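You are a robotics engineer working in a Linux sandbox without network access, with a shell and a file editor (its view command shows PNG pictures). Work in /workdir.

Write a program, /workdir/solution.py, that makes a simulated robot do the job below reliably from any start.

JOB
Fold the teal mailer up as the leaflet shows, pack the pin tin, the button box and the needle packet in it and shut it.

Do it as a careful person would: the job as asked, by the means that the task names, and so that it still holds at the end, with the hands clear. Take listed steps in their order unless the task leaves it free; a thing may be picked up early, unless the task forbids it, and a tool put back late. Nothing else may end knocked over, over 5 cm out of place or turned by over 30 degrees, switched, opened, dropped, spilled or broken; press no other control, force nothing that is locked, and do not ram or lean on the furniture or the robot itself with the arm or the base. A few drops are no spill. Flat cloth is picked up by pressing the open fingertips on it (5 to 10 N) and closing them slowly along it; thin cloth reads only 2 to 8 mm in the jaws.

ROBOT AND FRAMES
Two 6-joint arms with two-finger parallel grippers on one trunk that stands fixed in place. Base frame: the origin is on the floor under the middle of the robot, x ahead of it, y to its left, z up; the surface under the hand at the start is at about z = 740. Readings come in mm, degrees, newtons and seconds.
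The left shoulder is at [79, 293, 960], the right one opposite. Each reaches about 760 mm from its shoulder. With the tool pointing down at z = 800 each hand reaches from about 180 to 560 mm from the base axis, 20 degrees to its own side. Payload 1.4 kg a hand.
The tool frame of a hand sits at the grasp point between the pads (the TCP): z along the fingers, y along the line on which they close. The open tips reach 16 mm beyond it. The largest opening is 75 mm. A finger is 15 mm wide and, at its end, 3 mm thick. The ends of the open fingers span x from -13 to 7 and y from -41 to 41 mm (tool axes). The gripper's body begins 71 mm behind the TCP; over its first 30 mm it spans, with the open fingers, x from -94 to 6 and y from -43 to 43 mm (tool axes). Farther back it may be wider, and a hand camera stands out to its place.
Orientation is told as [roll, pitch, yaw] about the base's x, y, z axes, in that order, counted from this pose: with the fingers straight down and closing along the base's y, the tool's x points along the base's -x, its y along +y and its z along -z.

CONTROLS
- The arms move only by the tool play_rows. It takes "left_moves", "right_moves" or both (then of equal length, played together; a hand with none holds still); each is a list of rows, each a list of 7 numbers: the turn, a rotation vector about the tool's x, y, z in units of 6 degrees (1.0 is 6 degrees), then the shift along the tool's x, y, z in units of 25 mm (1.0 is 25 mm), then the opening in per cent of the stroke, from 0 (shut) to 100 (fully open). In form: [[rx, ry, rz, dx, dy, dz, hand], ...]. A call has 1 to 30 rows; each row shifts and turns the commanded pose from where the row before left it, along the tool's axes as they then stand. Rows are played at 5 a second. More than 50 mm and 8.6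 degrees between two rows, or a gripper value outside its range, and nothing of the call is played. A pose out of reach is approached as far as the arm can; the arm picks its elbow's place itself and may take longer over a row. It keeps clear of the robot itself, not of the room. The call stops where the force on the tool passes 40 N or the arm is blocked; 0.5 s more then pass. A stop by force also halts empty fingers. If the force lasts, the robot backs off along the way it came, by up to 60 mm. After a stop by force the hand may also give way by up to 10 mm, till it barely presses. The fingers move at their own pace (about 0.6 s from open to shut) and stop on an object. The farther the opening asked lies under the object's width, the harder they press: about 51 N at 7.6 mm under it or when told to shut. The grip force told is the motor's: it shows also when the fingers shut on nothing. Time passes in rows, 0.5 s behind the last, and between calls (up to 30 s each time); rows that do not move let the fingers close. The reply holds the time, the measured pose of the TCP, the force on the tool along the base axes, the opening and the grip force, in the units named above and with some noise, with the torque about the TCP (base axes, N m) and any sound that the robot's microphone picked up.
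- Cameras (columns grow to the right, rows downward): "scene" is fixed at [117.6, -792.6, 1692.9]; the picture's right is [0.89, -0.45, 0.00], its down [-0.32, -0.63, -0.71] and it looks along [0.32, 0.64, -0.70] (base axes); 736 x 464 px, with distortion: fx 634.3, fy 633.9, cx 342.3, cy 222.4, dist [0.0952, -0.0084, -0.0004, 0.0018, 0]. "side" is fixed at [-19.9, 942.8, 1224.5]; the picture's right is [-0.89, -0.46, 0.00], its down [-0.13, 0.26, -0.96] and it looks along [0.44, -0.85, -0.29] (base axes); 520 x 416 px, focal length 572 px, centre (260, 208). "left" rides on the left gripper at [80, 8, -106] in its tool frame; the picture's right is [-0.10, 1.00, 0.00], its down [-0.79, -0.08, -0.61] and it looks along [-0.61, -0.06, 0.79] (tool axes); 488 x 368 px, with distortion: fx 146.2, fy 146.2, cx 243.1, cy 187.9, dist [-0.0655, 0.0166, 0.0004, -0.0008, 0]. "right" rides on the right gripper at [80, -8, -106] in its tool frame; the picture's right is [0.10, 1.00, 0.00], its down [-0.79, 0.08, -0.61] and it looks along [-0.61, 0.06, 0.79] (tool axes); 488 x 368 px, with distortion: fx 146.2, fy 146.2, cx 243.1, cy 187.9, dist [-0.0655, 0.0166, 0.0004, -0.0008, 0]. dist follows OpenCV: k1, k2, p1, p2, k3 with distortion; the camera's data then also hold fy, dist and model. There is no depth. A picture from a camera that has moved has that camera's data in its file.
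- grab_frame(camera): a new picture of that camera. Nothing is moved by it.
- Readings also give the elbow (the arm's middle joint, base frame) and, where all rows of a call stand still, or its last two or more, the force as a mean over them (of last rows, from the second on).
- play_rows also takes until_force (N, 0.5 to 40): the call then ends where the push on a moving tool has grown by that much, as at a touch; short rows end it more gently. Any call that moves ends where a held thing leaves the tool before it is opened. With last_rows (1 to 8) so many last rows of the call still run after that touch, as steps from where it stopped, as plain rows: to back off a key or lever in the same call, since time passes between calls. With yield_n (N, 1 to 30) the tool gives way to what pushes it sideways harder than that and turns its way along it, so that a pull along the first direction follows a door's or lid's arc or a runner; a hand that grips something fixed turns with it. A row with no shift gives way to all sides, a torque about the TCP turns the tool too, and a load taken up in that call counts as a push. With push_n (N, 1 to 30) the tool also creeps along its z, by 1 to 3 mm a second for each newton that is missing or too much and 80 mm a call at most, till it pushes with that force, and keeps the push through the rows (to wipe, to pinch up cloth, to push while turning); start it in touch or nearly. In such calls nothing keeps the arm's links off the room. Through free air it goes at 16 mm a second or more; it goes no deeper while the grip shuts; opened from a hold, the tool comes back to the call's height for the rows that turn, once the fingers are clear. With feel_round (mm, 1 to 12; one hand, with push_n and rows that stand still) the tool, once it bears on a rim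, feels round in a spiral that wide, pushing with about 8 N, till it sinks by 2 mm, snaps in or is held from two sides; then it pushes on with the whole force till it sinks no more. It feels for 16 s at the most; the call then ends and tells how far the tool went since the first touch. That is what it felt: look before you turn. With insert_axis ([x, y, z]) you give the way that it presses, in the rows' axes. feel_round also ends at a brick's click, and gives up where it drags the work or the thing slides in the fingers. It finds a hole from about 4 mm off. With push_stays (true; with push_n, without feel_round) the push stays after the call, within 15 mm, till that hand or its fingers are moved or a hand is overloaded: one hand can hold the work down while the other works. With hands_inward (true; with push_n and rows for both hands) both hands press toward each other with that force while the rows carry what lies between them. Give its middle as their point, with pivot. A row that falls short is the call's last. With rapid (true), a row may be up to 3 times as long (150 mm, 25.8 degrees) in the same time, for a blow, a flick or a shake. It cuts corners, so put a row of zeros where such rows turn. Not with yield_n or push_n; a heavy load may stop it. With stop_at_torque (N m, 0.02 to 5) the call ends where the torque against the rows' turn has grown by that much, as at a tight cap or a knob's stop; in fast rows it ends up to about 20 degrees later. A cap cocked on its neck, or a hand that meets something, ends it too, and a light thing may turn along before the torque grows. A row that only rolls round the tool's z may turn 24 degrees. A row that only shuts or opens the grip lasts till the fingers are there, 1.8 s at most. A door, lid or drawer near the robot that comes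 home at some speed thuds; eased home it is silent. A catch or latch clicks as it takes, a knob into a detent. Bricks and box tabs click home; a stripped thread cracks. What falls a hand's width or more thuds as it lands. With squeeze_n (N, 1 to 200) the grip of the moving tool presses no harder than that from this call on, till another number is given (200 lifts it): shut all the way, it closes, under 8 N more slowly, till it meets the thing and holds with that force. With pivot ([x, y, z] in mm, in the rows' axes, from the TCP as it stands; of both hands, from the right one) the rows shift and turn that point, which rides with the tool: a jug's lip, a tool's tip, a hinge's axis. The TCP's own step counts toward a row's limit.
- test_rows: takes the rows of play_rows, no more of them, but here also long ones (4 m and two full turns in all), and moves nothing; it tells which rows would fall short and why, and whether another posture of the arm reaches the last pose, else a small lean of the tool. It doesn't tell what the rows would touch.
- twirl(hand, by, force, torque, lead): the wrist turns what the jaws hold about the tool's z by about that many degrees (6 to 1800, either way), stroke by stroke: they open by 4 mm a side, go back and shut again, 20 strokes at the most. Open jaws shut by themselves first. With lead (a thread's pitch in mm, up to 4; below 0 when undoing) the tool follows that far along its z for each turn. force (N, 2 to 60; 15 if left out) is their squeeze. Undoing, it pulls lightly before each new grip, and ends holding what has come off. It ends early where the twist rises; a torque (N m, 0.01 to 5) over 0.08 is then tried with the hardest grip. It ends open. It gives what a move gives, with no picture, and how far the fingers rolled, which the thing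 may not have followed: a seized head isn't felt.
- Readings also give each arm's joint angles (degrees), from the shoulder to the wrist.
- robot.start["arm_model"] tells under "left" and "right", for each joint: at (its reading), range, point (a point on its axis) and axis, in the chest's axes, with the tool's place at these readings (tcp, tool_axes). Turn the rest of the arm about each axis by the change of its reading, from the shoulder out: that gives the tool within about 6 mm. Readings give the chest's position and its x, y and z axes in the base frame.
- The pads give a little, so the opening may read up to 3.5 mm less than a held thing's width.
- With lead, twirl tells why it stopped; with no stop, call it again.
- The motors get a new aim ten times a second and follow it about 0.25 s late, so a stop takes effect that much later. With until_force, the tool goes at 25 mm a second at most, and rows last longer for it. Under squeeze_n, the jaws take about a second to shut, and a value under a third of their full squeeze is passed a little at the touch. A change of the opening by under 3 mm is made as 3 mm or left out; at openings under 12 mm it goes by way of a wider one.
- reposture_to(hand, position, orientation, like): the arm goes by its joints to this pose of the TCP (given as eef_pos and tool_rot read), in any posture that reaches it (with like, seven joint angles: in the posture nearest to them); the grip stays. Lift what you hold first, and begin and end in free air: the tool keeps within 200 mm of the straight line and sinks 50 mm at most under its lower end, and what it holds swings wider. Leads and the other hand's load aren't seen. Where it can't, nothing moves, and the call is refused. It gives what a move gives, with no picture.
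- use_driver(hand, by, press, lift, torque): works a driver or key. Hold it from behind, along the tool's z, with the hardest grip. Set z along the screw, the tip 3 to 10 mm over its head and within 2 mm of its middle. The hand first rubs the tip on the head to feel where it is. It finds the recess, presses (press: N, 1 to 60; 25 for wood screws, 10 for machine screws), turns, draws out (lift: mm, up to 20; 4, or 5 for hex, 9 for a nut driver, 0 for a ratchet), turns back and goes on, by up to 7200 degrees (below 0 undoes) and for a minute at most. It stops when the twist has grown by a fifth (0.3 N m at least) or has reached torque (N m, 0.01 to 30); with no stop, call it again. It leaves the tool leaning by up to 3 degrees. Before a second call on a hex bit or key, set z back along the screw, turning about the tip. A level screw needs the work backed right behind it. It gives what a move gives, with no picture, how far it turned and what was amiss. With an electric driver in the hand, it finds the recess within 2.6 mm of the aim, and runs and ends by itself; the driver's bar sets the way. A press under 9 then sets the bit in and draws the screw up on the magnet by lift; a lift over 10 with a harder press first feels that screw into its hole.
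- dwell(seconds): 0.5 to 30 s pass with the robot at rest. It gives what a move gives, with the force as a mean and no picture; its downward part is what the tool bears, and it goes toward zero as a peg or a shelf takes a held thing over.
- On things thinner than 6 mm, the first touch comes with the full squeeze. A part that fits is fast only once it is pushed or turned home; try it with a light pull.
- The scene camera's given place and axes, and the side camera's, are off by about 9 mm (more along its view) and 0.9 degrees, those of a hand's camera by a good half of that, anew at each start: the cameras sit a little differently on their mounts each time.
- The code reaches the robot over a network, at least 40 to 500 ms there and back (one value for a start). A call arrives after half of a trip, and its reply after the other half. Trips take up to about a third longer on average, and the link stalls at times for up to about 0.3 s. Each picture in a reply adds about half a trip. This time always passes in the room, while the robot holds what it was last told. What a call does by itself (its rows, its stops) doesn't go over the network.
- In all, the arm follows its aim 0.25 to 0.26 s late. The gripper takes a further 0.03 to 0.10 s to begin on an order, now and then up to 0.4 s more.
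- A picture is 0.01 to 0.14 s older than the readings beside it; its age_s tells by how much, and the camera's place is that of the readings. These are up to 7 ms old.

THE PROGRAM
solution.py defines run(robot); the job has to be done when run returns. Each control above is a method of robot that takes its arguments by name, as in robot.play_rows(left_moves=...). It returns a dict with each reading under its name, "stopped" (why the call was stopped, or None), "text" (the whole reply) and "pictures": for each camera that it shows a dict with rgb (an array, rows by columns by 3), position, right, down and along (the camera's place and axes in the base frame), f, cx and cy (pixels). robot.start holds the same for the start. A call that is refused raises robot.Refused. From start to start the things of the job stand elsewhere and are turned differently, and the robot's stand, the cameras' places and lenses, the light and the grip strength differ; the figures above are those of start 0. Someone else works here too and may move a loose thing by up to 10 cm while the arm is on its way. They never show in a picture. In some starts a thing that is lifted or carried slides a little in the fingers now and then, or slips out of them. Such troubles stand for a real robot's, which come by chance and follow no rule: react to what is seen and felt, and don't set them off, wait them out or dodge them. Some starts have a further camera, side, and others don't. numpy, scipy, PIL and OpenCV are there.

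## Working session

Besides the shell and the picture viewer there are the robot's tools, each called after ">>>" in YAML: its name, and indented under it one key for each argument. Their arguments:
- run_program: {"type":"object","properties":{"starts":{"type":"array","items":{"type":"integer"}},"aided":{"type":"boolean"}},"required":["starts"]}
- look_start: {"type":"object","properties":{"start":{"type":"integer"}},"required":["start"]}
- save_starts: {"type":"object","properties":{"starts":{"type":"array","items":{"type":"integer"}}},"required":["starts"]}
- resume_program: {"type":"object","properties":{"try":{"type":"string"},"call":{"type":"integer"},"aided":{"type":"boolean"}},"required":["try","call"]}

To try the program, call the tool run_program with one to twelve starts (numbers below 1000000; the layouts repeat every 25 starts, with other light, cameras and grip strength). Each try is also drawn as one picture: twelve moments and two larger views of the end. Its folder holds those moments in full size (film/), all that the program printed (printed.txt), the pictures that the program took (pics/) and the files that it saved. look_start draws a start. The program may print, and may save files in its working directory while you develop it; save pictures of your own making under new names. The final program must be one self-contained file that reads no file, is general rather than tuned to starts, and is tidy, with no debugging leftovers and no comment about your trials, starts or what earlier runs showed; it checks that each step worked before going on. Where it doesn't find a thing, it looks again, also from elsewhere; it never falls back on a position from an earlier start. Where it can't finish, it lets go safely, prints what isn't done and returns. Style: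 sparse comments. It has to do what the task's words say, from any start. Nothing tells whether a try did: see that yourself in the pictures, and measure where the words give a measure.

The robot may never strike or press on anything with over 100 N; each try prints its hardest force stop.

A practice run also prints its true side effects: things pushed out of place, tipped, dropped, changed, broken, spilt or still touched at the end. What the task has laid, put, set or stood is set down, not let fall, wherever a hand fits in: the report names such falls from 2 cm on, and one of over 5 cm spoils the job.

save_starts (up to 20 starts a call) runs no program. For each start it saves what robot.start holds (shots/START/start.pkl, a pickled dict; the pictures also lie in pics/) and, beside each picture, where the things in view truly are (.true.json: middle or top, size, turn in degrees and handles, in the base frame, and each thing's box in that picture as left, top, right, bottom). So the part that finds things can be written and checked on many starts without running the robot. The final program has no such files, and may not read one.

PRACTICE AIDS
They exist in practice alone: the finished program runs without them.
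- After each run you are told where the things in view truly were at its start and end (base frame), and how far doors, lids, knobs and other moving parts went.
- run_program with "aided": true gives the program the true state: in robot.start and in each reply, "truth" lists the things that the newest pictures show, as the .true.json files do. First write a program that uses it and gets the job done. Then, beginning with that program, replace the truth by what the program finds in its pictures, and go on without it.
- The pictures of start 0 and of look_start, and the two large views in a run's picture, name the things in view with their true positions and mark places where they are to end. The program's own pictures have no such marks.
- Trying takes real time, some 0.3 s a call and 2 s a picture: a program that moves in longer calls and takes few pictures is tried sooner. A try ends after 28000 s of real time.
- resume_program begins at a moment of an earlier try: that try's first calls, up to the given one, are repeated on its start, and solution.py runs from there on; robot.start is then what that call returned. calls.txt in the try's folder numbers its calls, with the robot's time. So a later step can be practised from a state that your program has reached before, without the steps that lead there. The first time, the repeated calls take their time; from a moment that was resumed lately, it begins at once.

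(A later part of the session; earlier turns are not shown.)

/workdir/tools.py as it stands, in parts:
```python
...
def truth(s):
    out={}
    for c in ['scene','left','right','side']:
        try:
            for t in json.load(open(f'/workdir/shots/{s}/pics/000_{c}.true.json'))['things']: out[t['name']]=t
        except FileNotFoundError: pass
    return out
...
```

```bash
cd /workdir; ls; ls runs
```

```text
__pycache__
dry.py
exp.py
geo.py
kin.py
pics
runs
shots
solution.py
start0
tmp
tools.py
vis.py
003_start4
004_start4
005_start16
005_start4
005_start7
006_start16
007_start16
008_start16
009_start16
010_start16
011_start16
012_start16
012_start4
012_start7
013_start16
014_start16
015_start16
016_start16
017_start16
018_start16
019_start16
020_start16
021_start16
022_start16
023_start16
```

```bash
cd /workdir; cat solution.py; echo ------; cat exp.py; echo ------; cat kin.py
```

```text
import sys; sys.path.insert(0,'/workdir')
from exp import *
def run(robot):
    g=Rig(robot); pre={4:4,7:7,16:10}[g.start]
    def hold(h,T):
        up=lambda z:pose(np.eye(3),[0,0,z])@T
        g.move(h,up(70),0,tag=None); g.move(h,up(8),0,tag=None); g.move(h,up(-12),0,step=5)
    def lift(h,key,hinge,n,L,zdir,xdir,angs):
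        hinge=np.array(hinge,float); n=np.array(n,float)
        def W(a,r,dz=0):
            c,s=cs(a); return g.tool(hinge+n*(r*c+3)+Z*(r*s-1.5+dz),zdir,xdir)
        for k in range(3):
            g.move(h,W(0,L+5,60),0,tag=None); g.move(h,W(0,L+5,8),0,tag=None); g.move(h,W(0,L+5,-4),0,step=4)
            g.move(h,[W(0,L-pre,-3),W(0,L-pre,0)],0,step=3,rest=0)
            g.move(h,[W(a,L-pre) for a in angs],0,step=12,rest=0)
            g.move(h,W(angs[-1],L+20,5),0,step=12)
            if g.ang[key]>5: break
    g.move('right',g.tool([40,-90,110],D,X),0,tag=None); g.pic('right')
    hold('left',g.tool([-10,38,1.5],lean(-35,0),-Y-.3*X))
    lift('right','front',[10,-46.5,0],-Y,55,lean(0,-3),X,(8,16,24,32))
    g.move('right',g.tool([110,-100,110],D,X),0,tag=None)
    g.move('right',g.tool([200,0,110],D,-Y),0,tag=None);g.pic('right')
    lift('right','outerR',[110,25,0],X,83,lean(3,0),-Y,(8,16,24,32))
------
import sys,pickle; sys.path.insert(0,'/workdir/tmp')
from vis import *
np.set_printoptions(precision=1,suppress=True,linewidth=220)
LOG=open('log.txt','w')
def log(*a): print(*a,file=LOG,flush=True)
def unit(v): v=np.asarray(v,float); return v/np.linalg.norm(v)
SHORT={'front wall':'front','back wall':'back','lid':'lid','tuck flap':'tuck'}
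for s_,S_ in(('left','L'),('right','R')): SHORT.update({s_+' front ear':'fear'+S_,s_+' back ear':'bear'+S_,s_+' outer wall':'outer'+S_,s_+' wall top':'top'+S_,s_+' inner wall':'inner'+S_,s_+' lid wing':'wing'+S_})
class Rig:
    def __init__(s,robot,start=None):
        x=[t for t in robot.start['truth'] if t['name']=='teal mailer'][0]['centre'][0]
        s.start=start=start or min({4:412,7:447,16:381}.items(),key=lambda k:abs(k[1]-x))[0]
        s.robot=robot; s.r=robot.start; s.H=('left','right'); s.n=0
        st=pickle.load(open(f'/workdir/shots/{start}/start.pkl','rb'))
        s.ch={h:Chain(st,h) for h in s.H}; s.cmd={h:read_pose(s.r,h) for h in s.H}; s.g={h:100 if s.r[h+'_gripper_width']>70 else 0 for h in s.H}
        c=pickle.load(open('/workdir/tmp/cal0.pkl','rb')); s.cal={h:c[start,h] for h in s.H}
        s.dry=robot.dry is True
        if s.dry: s.cal={h:np.zeros(12) for h in s.H}
        s.ang={}; s.upd(s.r); s.aim={h:s.true(h) for h in s.H}
    def upd(s,r):
        for t in r.get('truth',[]):
            if t['name']=='teal mailer': s.B=pose(rot([0,0,1],t['yaw']),[*t['centre'][:2],741.5]); s.m=t
            elif t['name'][12:] in SHORT: s.ang[SHORT[t['name'][12:]]]=t['now']
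    def q(s,h): return np.radians(np.array(s.r[h+'_joint angles'])[J])
    def true(s,h):
        q=s.q(h); return s.ch[h].fk(q+np.radians(s.cal[h][6:]))@inv(s.ch[h].fk(q))@read_pose(s.r,h)
    def tocmd(s,h,T):
        q,e=s.ch[h].ik(T,s.q(h))
        if e>1: log('  IK',h,e,np.degrees(q))
        return s.ch[h].fk(q-np.radians(s.cal[h][6:]))@inv(s.ch[h].fk(q))@T
    def tool(s,tip,z,x,at=(0,0,16)):
        z=unit(z); x=unit(x-z*np.dot(x,z)); R=np.c_[x,np.cross(z,x),z]
        return s.B@pose(R,np.asarray(tip,float)-R@at)
    def move(s,h,Ts,g=None,step=20,tag='',rest=1,**kw):
        if isinstance(Ts,np.ndarray): Ts=[Ts]
        g=s.g[h] if g is None else g; rows=[]
        g0=s.g[h]
        for k,T in enumerate(Ts):
            g1=g[k] if np.ndim(g) else g
            if not np.ndim(g): g0=g
            A=s.cmd[h]; Tc=s.tocmd(h,T)
            n=int(max(np.linalg.norm(Tc[:3,3]-A[:3,3])/step,np.degrees(np.linalg.norm(logr(A[:3,:3].T@Tc[:3,:3])))/min(8,step*.7)))+1
            P=[interp(A,Tc,i/n) for i in range(n+1)]; rows+=[row(P[i],P[i+1],g0+(g1-g0)*(i+1)/n) for i in range(n)]; s.cmd[h]=Tc; g0=g1
        g=g0
        rows+=[[0]*6+[g]]*rest; s.g[h]=g; s.aim[h]=Ts[-1]
        for i in range(0,len(rows),30):
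            s.r=s.robot.play_rows(**{h+'_moves':rows[i:i+30]},**kw); s.upd(s.r)
            if s.dry and s.robot.bad: print('line',sys._getframe(1).f_lineno,tag,s.robot.bad)
            if s.r['stopped'] or 'short' in s.r['text']: log('  STOP',s.r['stopped'],[l for l in s.r['text'].split('\n') if 'short' in l]); s.cmd[h]=read_pose(s.r,h); break
        T=inv(s.B)@s.true(h); A=inv(s.B)@Ts[-1]
        snd=[l for l in s.r['text'].split('\n') if 'sound' in l or 'hear' in l or 'click' in l]
        f=lambda v:','.join(f'{x:.0f}' for x in v)
        m=[int(v) for v in (*s.m['centre'][:2],s.m['yaw'],s.m['tilt'])]; mm=f(m) if m!=getattr(s,'lastm',None) else ''; s.lastm=m
        if tag is not None: log(tag,h[0],f(apply(A,[0,0,16])),'d',f(apply(T,[0,0,16])-apply(A,[0,0,16])),'F',f(s.B[:3,:3].T@s.r[h+'_contact_force']),f"w{s.r[h+'_gripper_width']}/{s.r[h+'_finger_force']:.0f}" if g>0 or s.r[h+'_gripper_width']>.5 else '',snd or '',s.angs(),mm)
    def pic(s,c):
        r=s.robot.grab_frame(camera=c); s.upd(r); return r['pictures'][c]
    def set(s,at=None,panels=False,**a):
        if not s.dry: return
        s.ang.update(a)
        if at: s.B=pose(rot([0,0,1],at[2]),[*at[:2],741.5])
        if panels: s.robot.F=lambda:frames(s.B,s.ang)
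    def angs(s):
        last=getattr(s,'last',{}); out={k:v for k,v in s.ang.items() if abs(v-last.get(k,0))>0.7}; s.last={**last,**out}
        return ' '.join(f'{k}={v:.0f}' for k,v in out.items())
    def wait(s,t):
        s.r=s.robot.dwell(seconds=t); s.upd(s.r); log('wait',t,s.angs())
D=np.array([0,0,-1.]); X=np.array([1.,0,0]); Y=np.array([0,1.,0]); Z=-D
def lean(dx=0,dy=0):
    return -unit([np.tan(np.radians(dx)),np.tan(np.radians(dy)),1])
def cs(a): return np.cos(np.radians(a)),np.sin(np.radians(a))
------
import numpy as np
from scipy.spatial.transform import Rotation as Rot
DOWN=np.diag([-1.,1.,-1.])
def rv(v): return Rot.from_rotvec(v).as_matrix()
def rot(axis,deg):
    a=np.asarray(axis,float); return rv(a/np.linalg.norm(a)*np.radians(deg))
def logr(R): return Rot.from_matrix(R).as_rotvec()
def pose(R,p):
    T=np.eye(4); T[:3,:3]=R; T[:3,3]=p; return T
def inv(T): return pose(T[:3,:3].T,-T[:3,:3].T@T[:3,3])
def rpy(a): return Rot.from_euler('xyz',a,degrees=True).as_matrix()@DOWN
def to_rpy(R): return Rot.from_matrix(R@DOWN).as_euler('xyz',degrees=True)
def read_pose(r,h): return pose(rpy(r[h+'_tool_rot']),r[h+'_eef_pos'])
J=[0,1,3,4,5,6]
class Chain:
    def __init__(s,start,h):
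        m=start['arm_model'][h]
        s.q0=np.radians(np.array(m['at'])[J]); s.lim=np.radians(np.array(m['range'])[J])
        s.pt=np.array(m['point'])[J]+[0,0,960.]; s.ax=np.array(m['axis'])[J]; s.ax/=np.linalg.norm(s.ax,axis=1)[:,None]
        u,_,v=np.linalg.svd(np.array(m['tool_axes']).T)
        s.T0=pose(u@v,np.array(m['tcp'])+[0,0,960.])
        s.K=[np.array([[0,-a[2],a[1]],[a[2],0,-a[0]],[-a[1],a[0],0]]) for a in s.ax]
        s.K2=[k@k for k in s.K]
    def fk(s,q,full=False):
        R=np.eye(3); p=np.zeros(3); ax=[];pt=[];Ts=[]
        for i in range(6):
            ax.append(R@s.ax[i]); pt.append(R@s.pt[i]+p)
            d=q[i]-s.q0[i]; Ri=np.eye(3)+np.sin(d)*s.K[i]+(1-np.cos(d))*s.K2[i]
            p=p+R@(s.pt[i]-Ri@s.pt[i]); R=R@Ri
            if full: Ts.append(pose(R,p))
        T=pose(R,p)@s.T0
        return (T,np.array(ax),np.array(pt),Ts) if full else T
    def ik(s,T,q=None,n=40):
        q=s.q0.copy() if q is None else q.copy()
        for _ in range(n):
            F,ax,pt,_=s.fk(q,True)
            e=np.r_[T[:3,3]-F[:3,3],200*logr(T[:3,:3]@F[:3,:3].T)]
            if np.linalg.norm(e)<0.05: break
            Jm=np.c_[np.cross(ax,F[:3,3]-pt),200*ax].T
            dq=Jm.T@np.linalg.solve(Jm@Jm.T+25*np.eye(6),e)
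            dq*=min(1,0.4/np.abs(dq).max())
            q=np.clip(q+dq,s.lim[:,0],s.lim[:,1])
        return q,np.linalg.norm(e)
    def margin(s,q): return np.degrees(np.minimum(q-s.lim[:,0],s.lim[:,1]-q)).min()
def interp(A,B,t):
    return pose(A[:3,:3]@rv(t*logr(A[:3,:3].T@B[:3,:3])),A[:3,3]+t*(B[:3,3]-A[:3,3]))
def row(A,B,g):
    D=inv(A)@B
    return [*map(float,np.degrees(logr(D[:3,:3]))/6),*map(float,D[:3,3]/25),float(g)]
```

```bash
cd /workdir; cat vis.py; echo ------; cat geo.py; echo ------; cat dry.py; echo -----; cat tools.py
```

```text
import numpy as np, cv2
from kin import *
TH=1.5
def _arc(cx,cy,r,a0,a1,n): return [(cx+r*np.cos(a),cy+r*np.sin(a)) for a in np.radians(np.linspace(a0,a1,n))]
def _mirror(p,sx=1,sy=1): return [(sx*x,sy*y) for x,y in p]
def _sym(p): return list(p)+_mirror(p,-1)[::-1]
def make_panels():
    P={}
    P['base']=(None,(0,0),(1,0),_sym([(78.3,-46.5),(78.3,46.5)]))
    P['front']=('base',(0,-46.5),(-1,0),_sym(_arc(0,-101.5,10.6,90,0,5)+[(75,-101.5),(75,-46.5)]))
    P['back']=('base',(0,46.5),(1,0),_sym([(75,46.5),(75,101.5)]))
    P['lid']=('back',(0,101.5),(1,0),_sym([(67,101.5),(67,191.3)]))
    P['tuck']=('lid',(0,191.3),(1,0),_sym([(62.5,191.3)]+_arc(40.5,218,22,0,90,6)))
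    ear=[(75,50),(114,50),(117.2,53.5),(117.2,83.5),(92,98.6),(75,99.2)]
    wing=[(67,103.5),(80,107),(95,118.5),(105,129),(113,143),(113,169),(67,185)]
    for s,n in ((-1,'L'),(1,'R')):
        P['fear'+n]=('front',(75*s,0),(0,-s),_mirror(ear,s,-1))
        P['bear'+n]=('back',(75*s,0),(0,-s),_mirror(ear,s))
        P['outer'+n]=('base',(78.3*s,0),(0,-s),_mirror([(78.3,-48),(133.4,-48),(133.4,48),(78.3,48)],s))
        P['top'+n]=('outer'+n,(133.4*s,0),(0,-s),_mirror([(133.4,-43.9),(140.2,-43.9),(140.2,43.9),(133.4,43.9)],s))
        P['inner'+n]=('top'+n,(140.2*s,0),(0,-s),_mirror([(140.2,-43.9),(193,-41),(193,41),(140.2,43.9)],s))
        P['wing'+n]=('lid',(67*s,0),(0,-s),_mirror(wing,s))
    out={}
    for n,(par,pt,ax,poly) in P.items():
        poly=np.array(poly,float); poly=poly[np.linalg.norm(poly-np.roll(poly,1,0),axis=1)>1e-6]
        if cv2.contourArea(poly.astype(np.float32),True)<0: poly=poly[::-1]
        out[n]=dict(parent=par,pt=np.array([*pt,0.]),ax=np.array([*ax,0.]),poly=poly)
    return out
PAN=make_panels(); NAMES=list(PAN); HINGES=NAMES[1:]
def frames(B,ang):
    F={'base':B}
    for n in HINGES:
        p=PAN[n]; R=rot(p['ax'],ang.get(n,0.)); F[n]=F[p['parent']]@pose(R,p['pt']-R@p['pt'])
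    return F
def inside(poly,xy):
    a=poly; b=np.roll(poly,-1,0); x=xy[:,:1]; y=xy[:,1:2]
    c=((a[:,1]>y)!=(b[:,1]>y))&(x<a[:,0]+(y-a[:,1])*(b[:,0]-a[:,0])/(b[:,1]-a[:,1]+1e-12))
    return c.sum(1)%2==1
def edge_samples(step=5):
    pts=[];nrm=[];own=[];seg=[]
    for i,n in enumerate(NAMES):
        poly=PAN[n]['poly']
        for j,(a,b) in enumerate(zip(poly,np.roll(poly,-1,0))):
            L=np.linalg.norm(b-a); k=max(1,int(L/step)); d=(b-a)/L; o=np.array([d[1],-d[0]])
            p=a+np.outer((np.arange(k)+.5)/k,b-a)
            free=np.ones(k,bool)
            for m in NAMES:
                if m!=n and (PAN[m]['parent']==n or PAN[n]['parent']==m): free&=~inside(PAN[m]['poly'],p+0.5*o)
            for x in p[free]: pts.append([*x,0]); nrm.append([*o,0]); own.append(i); seg.append(j)
    return np.array(pts),np.array(nrm),np.array(own),np.array(seg)
EP,EN,EO,ES=edge_samples()
def cam_pose(p):
    u,_,v=np.linalg.svd(np.c_[p['right'],p['down'],p['along']]); return pose(u@v,p['position'])
def to_px(p,X):
    z=np.maximum(X[...,2],1e-3); x=X[...,0]/z; y=X[...,1]/z
    if 'dist' in p:
        k1,k2,p1,p2,k3=p['dist']; r=np.minimum(x*x+y*y,9); g=1+k1*r+k2*r*r+k3*r**3
        x,y=x*g+2*p1*x*y+p2*(r+2*x*x), y*g+p1*(r+2*y*y)+2*p2*x*y
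    return np.stack([p['f']*x+p['cx'],p.get('fy',p['f'])*y+p['cy']],-1)
def apply(T,X): return np.asarray(X,float)@T[:3,:3].T+T[:3,3]
def proj(p,C,X): return to_px(p,apply(inv(C),X))
def sample(im,uv):
    uv=uv.astype(np.float32); return cv2.remap(im,uv[...,0],uv[...,1],cv2.INTER_LINEAR,borderMode=cv2.BORDER_REPLICATE)
def draw(p,C,F,s=2,col=(255,255,0)):
    im=cv2.resize(p['rgb'],None,fx=s,fy=s,interpolation=cv2.INTER_CUBIC)
    for n in NAMES:
        poly=PAN[n]['poly']; side=np.sign(apply(inv(F[n]),C[:3,3])[2])
        pts=np.concatenate([np.linspace(a,b,6,endpoint=False) for a,b in zip(poly,np.roll(poly,-1,0))])
        X=apply(inv(C)@F[n],np.c_[pts,np.full(len(pts),TH*side)]); uv=(to_px(p,X)+.5)*s-.5
        for i in range(len(uv)):
            j=(i+1)%len(uv)
            if min(X[i,2],X[j,2])>10 and np.abs(uv[[i,j]]).max()<4000: cv2.line(im,tuple((uv[i]*8).astype(int)),tuple((uv[j]*8).astype(int)),col,1,cv2.LINE_AA,3)
    return im
------
from vis import *
from scipy.spatial.distance import cdist
LIM=np.array([[-148,173],[-88,118],[2,175],[-88,88],[2,178],[-118,118.]])
SG={'left':1,'right':-1}
def aik(h,T):
    s=SG[h]; x,z=T[:3,0]*[1,s,1],T[:3,2]*[1,s,1]
    W=T[:3,3]*[1,s,1]-44*x-166.3*z-[60,300,960]
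    a=np.arctan2(W[1],W[0]); er=np.array([np.cos(a),np.sin(a),0]); n=np.array([-er[1],er[0],0])
    p=np.arctan2(-z[2],z@er); u=er*np.cos(p)-np.array([0,0,np.sin(p)])
    P=W-74*u-20*er; r,hh=P@er,P[2]; d=np.hypot(r,hh); L1,L2=264,252.24
    over=max(0,d-(L1+L2-.01)); d-=over
    q2=np.pi/2-np.arctan2(hh,r)-np.arccos(np.clip((L1*L1+d*d-L2*L2)/(2*L1*d),-1,1))
    q3=np.pi-np.arccos(np.clip((L1*L1+L2*L2-d*d)/(2*L1*L2),-1,1))+np.arctan2(60,245)
    q4=p-q2-q3+np.pi/2; q5=np.pi/2+np.arcsin(z@n)
    x0=np.cross(n,u); y0=np.cross(z,x0); q6=-np.arctan2(x@y0,x@x0)
    q=np.degrees([-a,q2,q3,q4,q5,q6])
    m=np.minimum(q-LIM[:,0],LIM[:,1]-q); m[2]=min(m[2],q[2]-24)-over
    E=np.array([60,300,960])+20*er
    pts=np.array([E,E+L1*(er*np.sin(q2)+[0,0,np.cos(q2)]),E+P,W+[60,300,960],W+[60,300,960]-50*x0])*[1,s,1]
    return q,m,pts
def finger_pts(w):
    out=[]
    for hgt,x0,t in ((0,-8,3),(6,-11,3),(12,-17,3.5),(21,-26,5),(28,-33,7),(34,-40,9),(42,-52,12),(50,-68,16),(59,-88,21),(66,-92,23),(76,-92,23)):
        for x in np.linspace(x0,7,2+int((7-x0)/7)):
            for s in(-1,1):
                for y in (0,t): out.append([x,s*(w/2+y),16-hgt,0])
    return out
def hand(w):
    o=finger_pts(w)
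    o+=[[x,y,z,0] for x in np.linspace(-94,6,11) for y in np.linspace(-43,43,9) for z in(-71,-85) if abs(y)>40 or x<-90 or x>5]
    o+=[[-44,0,z,30] for z in range(-100,-170,-12)]
    o+=[[x,0,-106,6] for x in range(-10,80,10)]+[[80,0,-108,18]]
    return np.array(o,float)
def arm(h,T,w):
    q,m,P=aik(h,T); H=hand(w); S=[np.c_[apply(T,H[:,:3]),H[:,3]]]
    for i,r in ((0,38),(1,35),(2,36),(3,42)):
        S.append(np.c_[np.linspace(P[i],P[i+1],10),np.full(10,r)])
    return np.vstack(S)
def gap(A,B):
    d=cdist(A[:,:3],B[:,:3])-A[:,3:]-B[:,3]; i,j=np.unravel_index(d.argmin(),d.shape); return d[i,j],i,j
def part(i):
    n=len(finger_pts(0)); N=len(hand(0))
    return 'finger' if i<n else 'rail' if i<N-16 else 'motor' if i<N-10 else 'cam' if i<N else ['upper','fore','wrist','j5'][(i-N)//10]
def panel_gap(S,F):
    out={}
    for n in NAMES:
        X=apply(inv(F[n]),S[:,:3]); a=PAN[n]['poly']; b=np.roll(a,-1,0)-a
        v=X[:,None,:2]-a; t=np.clip((v*b).sum(-1)/(b*b).sum(-1),0,1); e=np.linalg.norm(v-t[...,None]*b,axis=-1).min(1)
        e=np.where(inside(a,X[:,:2]),0,e); d=np.hypot(e,np.maximum(np.abs(X[:,2])-1.5,0))-S[:,3]
        out[n]=(d.min(),int(d.argmin()))
    return out
if __name__=='__main__':
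    from tools import load
    for h in SG:
        c=Chain(load(0),h); q=np.array([20,50,80,40,60,-70.]); print(aik(h,c.fk(np.radians(q)))[0])
------
import sys,os,pickle,importlib.util
sys.path.insert(0,'/workdir')
from geo import *
from tools import load,truth
class Fake:
    class Refused(Exception): pass
    dry=True
    def __init__(s,n):
        s.start=load(n); s.tr=truth(n); s.start['truth']=list(s.tr.values()); s.T={h:read_pose(s.start,h) for h in SG}; s.w={h:75 for h in SG}; s.n=0
    def reply(s):
        r={'stopped':None,'text':'','truth':[],'pictures':s.start['pictures'],'t':0}
        for h,T in s.T.items():
            q=aik(h,T)[0]; r.update({h+'_eef_pos':T[:3,3],h+'_tool_rot':to_rpy(T[:3,:3]),h+'_joint angles':np.insert(q,2,0),h+'_gripper_width':s.w[h],h+'_finger_force':0,h+'_contact_force':np.zeros(3)})
        return r
    def play_rows(s,left_moves=None,right_moves=None,**kw):
        M={h:m for h,m in(('left',left_moves),('right',right_moves)) if m}; s.n+=1; bad={}
        def note(k,v,lim,x=''):
            if v<lim and v<bad.get(k,(1e9,))[0]: bad[k]=(v,x)
        for i in range(len(next(iter(M.values())))):
            for h,m in M.items():
                r=np.array(m[i]); s.T[h]=s.T[h]@pose(rv(np.radians(r[:3]*6)),r[3:6]*25); s.w[h]=r[6]*.75
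            S={h:arm(h,s.T[h],s.w[h]) for h in SG}
            d,a,b=gap(S['left'],S['right']); note('arms',d,12,part(a)+'/'+part(b))
            for h in M:
                m=aik(h,s.T[h])[1]; note(h+' ik',m.min(),5,f'j{m.argmin()+1}')
                A=np.r_[S[h][:-40],S[h][-28:]]; q=np.c_[A[:,0]-160,A[:,2]-865]
                note(h+' platform',(np.linalg.norm(np.maximum(q,0),axis=1)+np.minimum(q.max(1),0)-A[:,3]).min(),8)
                z=S[h][40:,2]-S[h][40:,3]-740; j=z.argmin()+40; note(h+' table',z.min(),5 if j>120 else -99,part(j))
                if hasattr(s,'F'):
                    for n,(d,j) in panel_gap(S[h][:-20],s.F()).items(): note(h[0]+'-'+n,d,3,part(j)+f'@{16-hand(0)[j,2]:.0f}' if part(j)=='finger' else part(j))
        s.bad=' '.join(f'[{k} {v:.0f} {x}]' for k,(v,x) in bad.items())
        return s.reply()
    def dwell(s,seconds): return s.reply()
    def grab_frame(s,camera): return s.reply()
if __name__=='__main__':
    os.chdir('/workdir/tmp')
    sp=importlib.util.spec_from_file_location('sol',sys.argv[2] if len(sys.argv)>2 else '/workdir/solution.py'); m=importlib.util.module_from_spec(sp); sp.loader.exec_module(m)
    m.run(Fake(int(sys.argv[1])))
-----
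import pickle, json, numpy as np, cv2
def load(s): return pickle.load(open(f'/workdir/shots/{s}/start.pkl','rb'))
def truth(s):
    out={}
    for c in ['scene','left','right','side']:
        try:
            for t in json.load(open(f'/workdir/shots/{s}/pics/000_{c}.true.json'))['things']: out[t['name']]=t
        except FileNotFoundError: pass
    return out
def save(name,rgb): cv2.imwrite('/workdir/tmp/'+name, rgb[...,::-1])
def project(p,P):
    P=np.asarray(P,float); d=P-p['position']
    x=d@p['right']; y=d@p['down']; z=d@p['along']
    x=x/z;y=y/z
    if 'dist' in p:
        k1,k2,p1,p2,k3=p['dist']; r=x*x+y*y; g=1+k1*r+k2*r*r+k3*r**3
        x,y=x*g+2*p1*x*y+p2*(r+2*x*x), y*g+p1*(r+2*y*y)+2*p2*x*y
    return np.stack([p['f']*x+p['cx'],p.get('fy',p['f'])*y+p['cy']],-1)
def rect(p,c,yaw,xr=(-220,220),yr=(-130,260),s=3,z=743):
    xs=np.arange(xr[0],xr[1],1/s); ys=np.arange(yr[1],yr[0],-1/s)
    X,Y=np.meshgrid(xs,ys); a=np.radians(yaw)
    P=np.stack([c[0]+X*np.cos(a)-Y*np.sin(a),c[1]+X*np.sin(a)+Y*np.cos(a),X*0+z],-1)
    uv=project(p,P).astype(np.float32)
    return cv2.remap(p['rgb'],uv[...,0],uv[...,1],cv2.INTER_CUBIC)
```

View /workdir/start0/pics/000_scene.png

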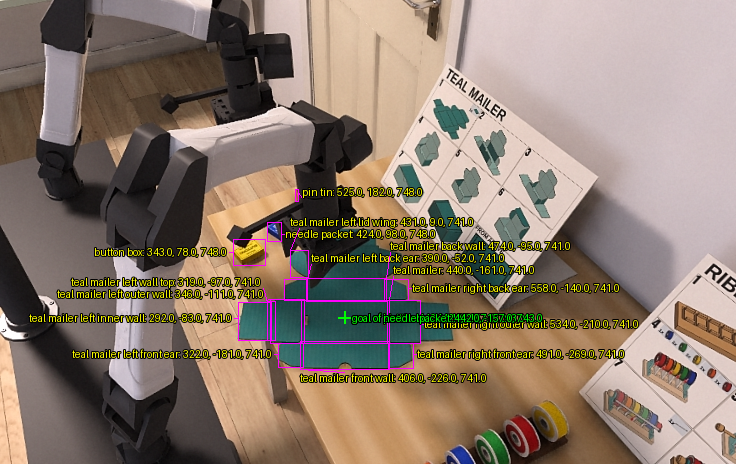

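```bash
cd /workdir; ls tmp start0/pics pics runs/023_start16 runs/023_start16/*/ | head -150; cat tmp/fit1.py; cat tmp/cal0.py; python3 -c "
from tools import *
for k,v in truth(0).items(): print(v)
"
```

```text
pics:

runs/023_start16:
calls.txt
film
film.png
log.txt
pics
printed.txt
solution.py

runs/023_start16/film/:
00_234s.png
01_234s.png
02_247s.png
03_247s.png
04_264s.png
05_264s.png
06_288s.png
07_288s.png
08_313s.png
09_313s.png
10_323s.png
11_323s.png

runs/023_start16/pics/:
097_right.json
097_right.png

start0/pics:
000_left.json
000_left.png
000_right.json
000_right.png
000_scene.json
000_scene.png
000_side.json
000_side.png

tmp:
arm1.py
arm2.py
avg.npy
avg.png
cal0.pkl
cal0.py
fit1.py
g.png
leaf.png
log.txt
m0.png
m1.png
m2.png
mount.pkl
pr.py
r.png
res.pkl
seg.py
t.py
top.py
tpl.py
import sys; sys.path.insert(0,'/workdir')
from tools import load,truth,save,pickle
from vis import *
def measure(p,C,X,N,R):
    f=p['rgb'].astype(np.float32)
    uv=proj(p,C,X); n=proj(p,C,X+N*0.5)-uv; t=proj(p,C,X+np.cross([0,0,1],N)*0.5)-uv
    t/=np.linalg.norm(t,axis=1)[:,None]+1e-9; m=np.c_[t[:,1],-t[:,0]]; m*=np.sign((m*n).sum(1))[:,None]
    ds=np.arange(-R-3,R+3.01,0.5)
    prof=sum(sample(f,uv[:,None]+ds[None,:,None]*m[:,None]+k*t[:,None]) for k in(-1,0,1))/3
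    s=prof[...,1]-prof[...,0]; tot=prof.sum(-1)/3+8
    w=5
    si=s[:,:-2*w]; so=s[:,2*w:]; 
    g=np.zeros_like(si); g=(s[:,w-1:-w-1]-s[:,w+1:len(ds)-w+1])
    ok=(si/tot[:,:-2*w]>0.25)&(so/tot[:,2*w:]<-0.03)&(tot[:,2*w:]>0.6*tot[:,:-2*w])
    sc=np.where(ok,g*np.exp(-0.5*(ds[w:-w]/(R*0.8))**2),0)
    k=sc.argmax(1); i=np.arange(len(k)); good=sc[i,k]>2
    seg=s[i[:,None],k[:,None]+np.arange(2*w+1)]
    a=np.clip((seg-seg[:,-1:])/(seg[:,:1]-seg[:,-1:]+1e-6),0,1)
    d=ds[k]+(a.sum(1)-0.5)*0.5+0.24
    H,W=f.shape[:2]; z=apply(inv(C),X)[:,2]
    good&=(z>10)&(uv[:,0]>3)&(uv[:,0]<W-4)&(uv[:,1]>3)&(uv[:,1]<H-4)
    return uv,m,d,good
def fitcam(p,B,C0=None,Rs=(25,18,12,8,5,3,2,2)):
    C=cam_pose(p) if C0 is None else C0; C0=C.copy(); tot=np.zeros(6)
    X=apply(B,EP+[0,0,TH]); N=EN@B[:3,:3].T
    for R in Rs:
        uv,m,d,good=measure(p,C,X,N,R)
        Jm=np.zeros((len(X),6))
        for k in range(6):
            e=np.zeros(6); e[k]=1e-2
            Jm[:,k]=((proj(p,C@pose(rv(np.radians(e[3:])),e[:3]),X)-uv)*m).sum(1)/1e-2
        x=np.zeros(6); P=np.diag([1/10**2]*3+[1/4**2]*3)
        for it in range(6):
            r=d-Jm@x; sg=max(0.3,R/5); w=good/(1+(r/sg)**2)**(1 if it else 0)/sg**2/4
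            Hs=Jm.T@(w[:,None]*Jm)+P
            x=np.linalg.solve(Hs,Jm.T@(w*d)-P@tot)
        tot+=x; C=C@pose(rv(np.radians(x[3:])),x[:3])
    r=d-Jm@x
    return C,Hs,good,r
if __name__=='__main__':
  np.set_printoptions(precision=1,suppress=True,linewidth=200)
  res={}
  for s in (4,7,16):
    st,o=pickle.load(open(f'/workdir/runs/005_start{s}/cal.pkl','rb'))
    m=truth(s)['teal mailer']; B=pose(rot([0,0,1],m['yaw']),[*m['centre'][:2],741.5]); ims=[]
    for h,r,p,T in o:
        C,Hs,good,rr=fitcam(p,B); C0=cam_pose(p); M=read_pose(r,h); Tt=C@inv(C0)@M
        if s==4: print(h,good.sum(),(np.abs(rr[good])<1).mean().round(2),np.median(np.abs(rr[good])).round(2),'tip',Tt[:3,3]-M[:3,3],'rot',np.degrees(logr(C[:3,:3]@C0[:3,:3].T)),'sd',np.sqrt(np.diag(np.linalg.inv(Hs))))
        ims.append(draw(p,C,frames(B,{}),1)); res.setdefault((s,h),[]).append((r,T,C0,C,Hs,good,rr))
    if s==4: save('g.png',np.vstack([np.hstack(ims[i:i+4]) for i in (0,4,20)]))
  pickle.dump(res,open('/workdir/tmp/res.pkl','wb'))
exec(open('/workdir/tmp/arm2.py').read().split('mount={}')[0])
out={}
for (s,h),L in res.items():
    ch=Chain(load(s),h); rows=[]
    for r,Tc,C0,C,Hs,good,rr in L:
        q=np.radians(np.array(r[h+'_joint angles'])[J]); T,ax,pt,_=ch.fk(q,True)
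        D=inv(C0)@C; y=np.r_[D[:3,3],np.degrees(logr(D[:3,:3]))]
        Jq=np.r_[C0[:3,:3].T@np.cross(ax,C0[:3,3]-pt).T*np.pi/180,C0[:3,:3].T@ax.T]
        if np.median(np.abs(rr[good]))<0.4: rows.append((y,Jq,Hs))
    A=[np.hstack([np.eye(6),r[1]]) for r in rows]; P=np.diag([1/5**2]*3+[1/0.5**2]*3+[1/2**2]*6)
    W=[np.linalg.inv(np.linalg.inv(r[2])+r[1]@r[1].T*0.2**2) for r in rows]
    x=np.linalg.solve(P+sum(a.T@w@a for a,w in zip(A,W)),sum(a.T@w@r[0] for a,w,r in zip(A,W,rows)))
    out[s,h]=x; print(s,h,x)
pickle.dump(out,open('/workdir/tmp/cal0.pkl','wb'))
{'name': 'teal mailer', 'centre': [440.0, -161.0, 741.0], 'size': [156.0, 93.0, 3.0], 'yaw': -28.0, 'tilt': 0, 'foot_top_z': [740.0, 743.0], 'box': [269, 248, 345, 279]}
{'name': 'pin tin', 'centre': [525.0, 182.0, 748.0], 'size': [56.0, 34.0, 16.0], 'yaw': -11.0, 'tilt': 0, 'foot_top_z': [740.0, 756.0], 'box': [172, 302, 206, 324]}
{'name': 'teal mailer inside', 'top': [442.0, -157.0, 743.0], 'size': [112.0, 66.0], 'yaw': -28.0}
{'name': 'button box', 'centre': [343.0, 78.0, 748.0], 'size': [52.0, 34.0, 16.0], 'yaw': -169.0, 'tilt': 0, 'foot_top_z': [740.0, 756.0], 'box': [288, 302, 320, 322]}
{'name': 'needle packet', 'centre': [424.0, 98.0, 748.0], 'size': [62.0, 26.0, 16.0], 'yaw': 112.0, 'tilt': 0, 'foot_top_z': [740.0, 756.0], 'box': [251, 295, 268, 318]}
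{'name': 'teal mailer left front ear', 'centre': [322.0, -181.0, 741.0], 'handles': [[311.0, -171.0, 741.0]], 'moves': 'turns', 'axis': [0.46, 0.89, 0.0], 'pivot': [339.0, -192.0, 741.0], 'now': -0.0, 'shut_open': [90.0, 0.0], 'box': [346, 263, 370, 275]}
{'name': 'teal mailer left outer wall', 'centre': [346.0, -111.0, 741.0], 'moves': 'turns', 'axis': [0.46, 0.89, 0.0], 'pivot': [371.0, -124.0, 741.0], 'now': -0.0, 'shut_open': [90.0, 0.0], 'box': [313, 269, 364, 288]}
{'name': 'teal mailer front wall', 'centre': [406.0, -226.0, 741.0], 'moves': 'turns', 'axis': [-0.89, 0.46, 0.0], 'pivot': [418.0, -202.0, 741.0], 'now': 0.0, 'shut_open': [90.0, 0.0], 'box': [303, 244, 362, 269]}
{'name': 'teal mailer left wall top', 'centre': [319.0, -97.0, 741.0], 'moves': 'turns', 'axis': [0.46, 0.89, 0.0], 'pivot': [322.0, -99.0, 741.0], 'now': -0.0, 'shut_open': [90.0, 0.0], 'box': [332, 277, 364, 289]}
{'name': 'teal mailer left inner wall', 'centre': [292.0, -83.0, 741.0], 'handles': [[275.0, -74.0, 741.0]], 'moves': 'turns', 'axis': [0.46, 0.89, 0.0], 'pivot': [316.0, -96.0, 741.0], 'now': -0.0, 'shut_open': [90.0, 0.0], 'box': [333, 278, 382, 298]}
{'name': 'teal mailer left back ear', 'centre': [390.0, -52.0, 741.0], 'handles': [[375.0, -49.0, 741.0]], 'moves': 'turns', 'axis': [0.46, 0.89, 0.0], 'pivot': [408.0, -60.0, 741.0], 'now': 0.0, 'shut_open': [90.0, 0.0], 'box': [292, 278, 323, 290]}
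{'name': 'teal mailer back wall', 'centre': [474.0, -95.0, 741.0], 'moves': 'turns', 'axis': [0.89, -0.46, 0.0], 'pivot': [462.0, -119.0, 741.0], 'now': -0.0, 'shut_open': [90.0, 0.0], 'box': [250, 256, 312, 285]}
{'name': 'teal mailer right front ear', 'centre': [491.0, -269.0, 741.0], 'handles': [[505.0, -272.0, 741.0]], 'moves': 'turns', 'axis': [-0.46, -0.89, 0.0], 'pivot': [472.0, -262.0, 741.0], 'now': -0.0, 'shut_open': [90.0, 0.0], 'box': [293, 240, 318, 248]}
{'name': 'teal mailer left lid wing', 'centre': [431.0, 9.0, 741.0], 'handles': [[419.0, 26.0, 741.0]], 'moves': 'turns', 'axis': [0.46, 0.89, 0.0], 'pivot': [448.0, -1.0, 741.0], 'now': 0.0, 'shut_open': [90.0, 0.0], 'box': [256, 283, 291, 299]}
{'name': 'teal mailer right outer wall', 'centre': [534.0, -210.0, 741.0], 'moves': 'turns', 'axis': [-0.46, -0.89, 0.0], 'pivot': [509.0, -197.0, 741.0], 'now': -0.0, 'shut_open': [90.0, 0.0], 'box': [255, 241, 301, 256]}
{'name': 'teal mailer right back ear', 'centre': [558.0, -140.0, 741.0], 'handles': [[569.0, -150.0, 741.0]], 'moves': 'turns', 'axis': [-0.46, -0.89, 0.0], 'pivot': [541.0, -129.0, 741.0], 'now': 0.0, 'shut_open': [90.0, 0.0], 'box': [247, 251, 268, 261]}
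```

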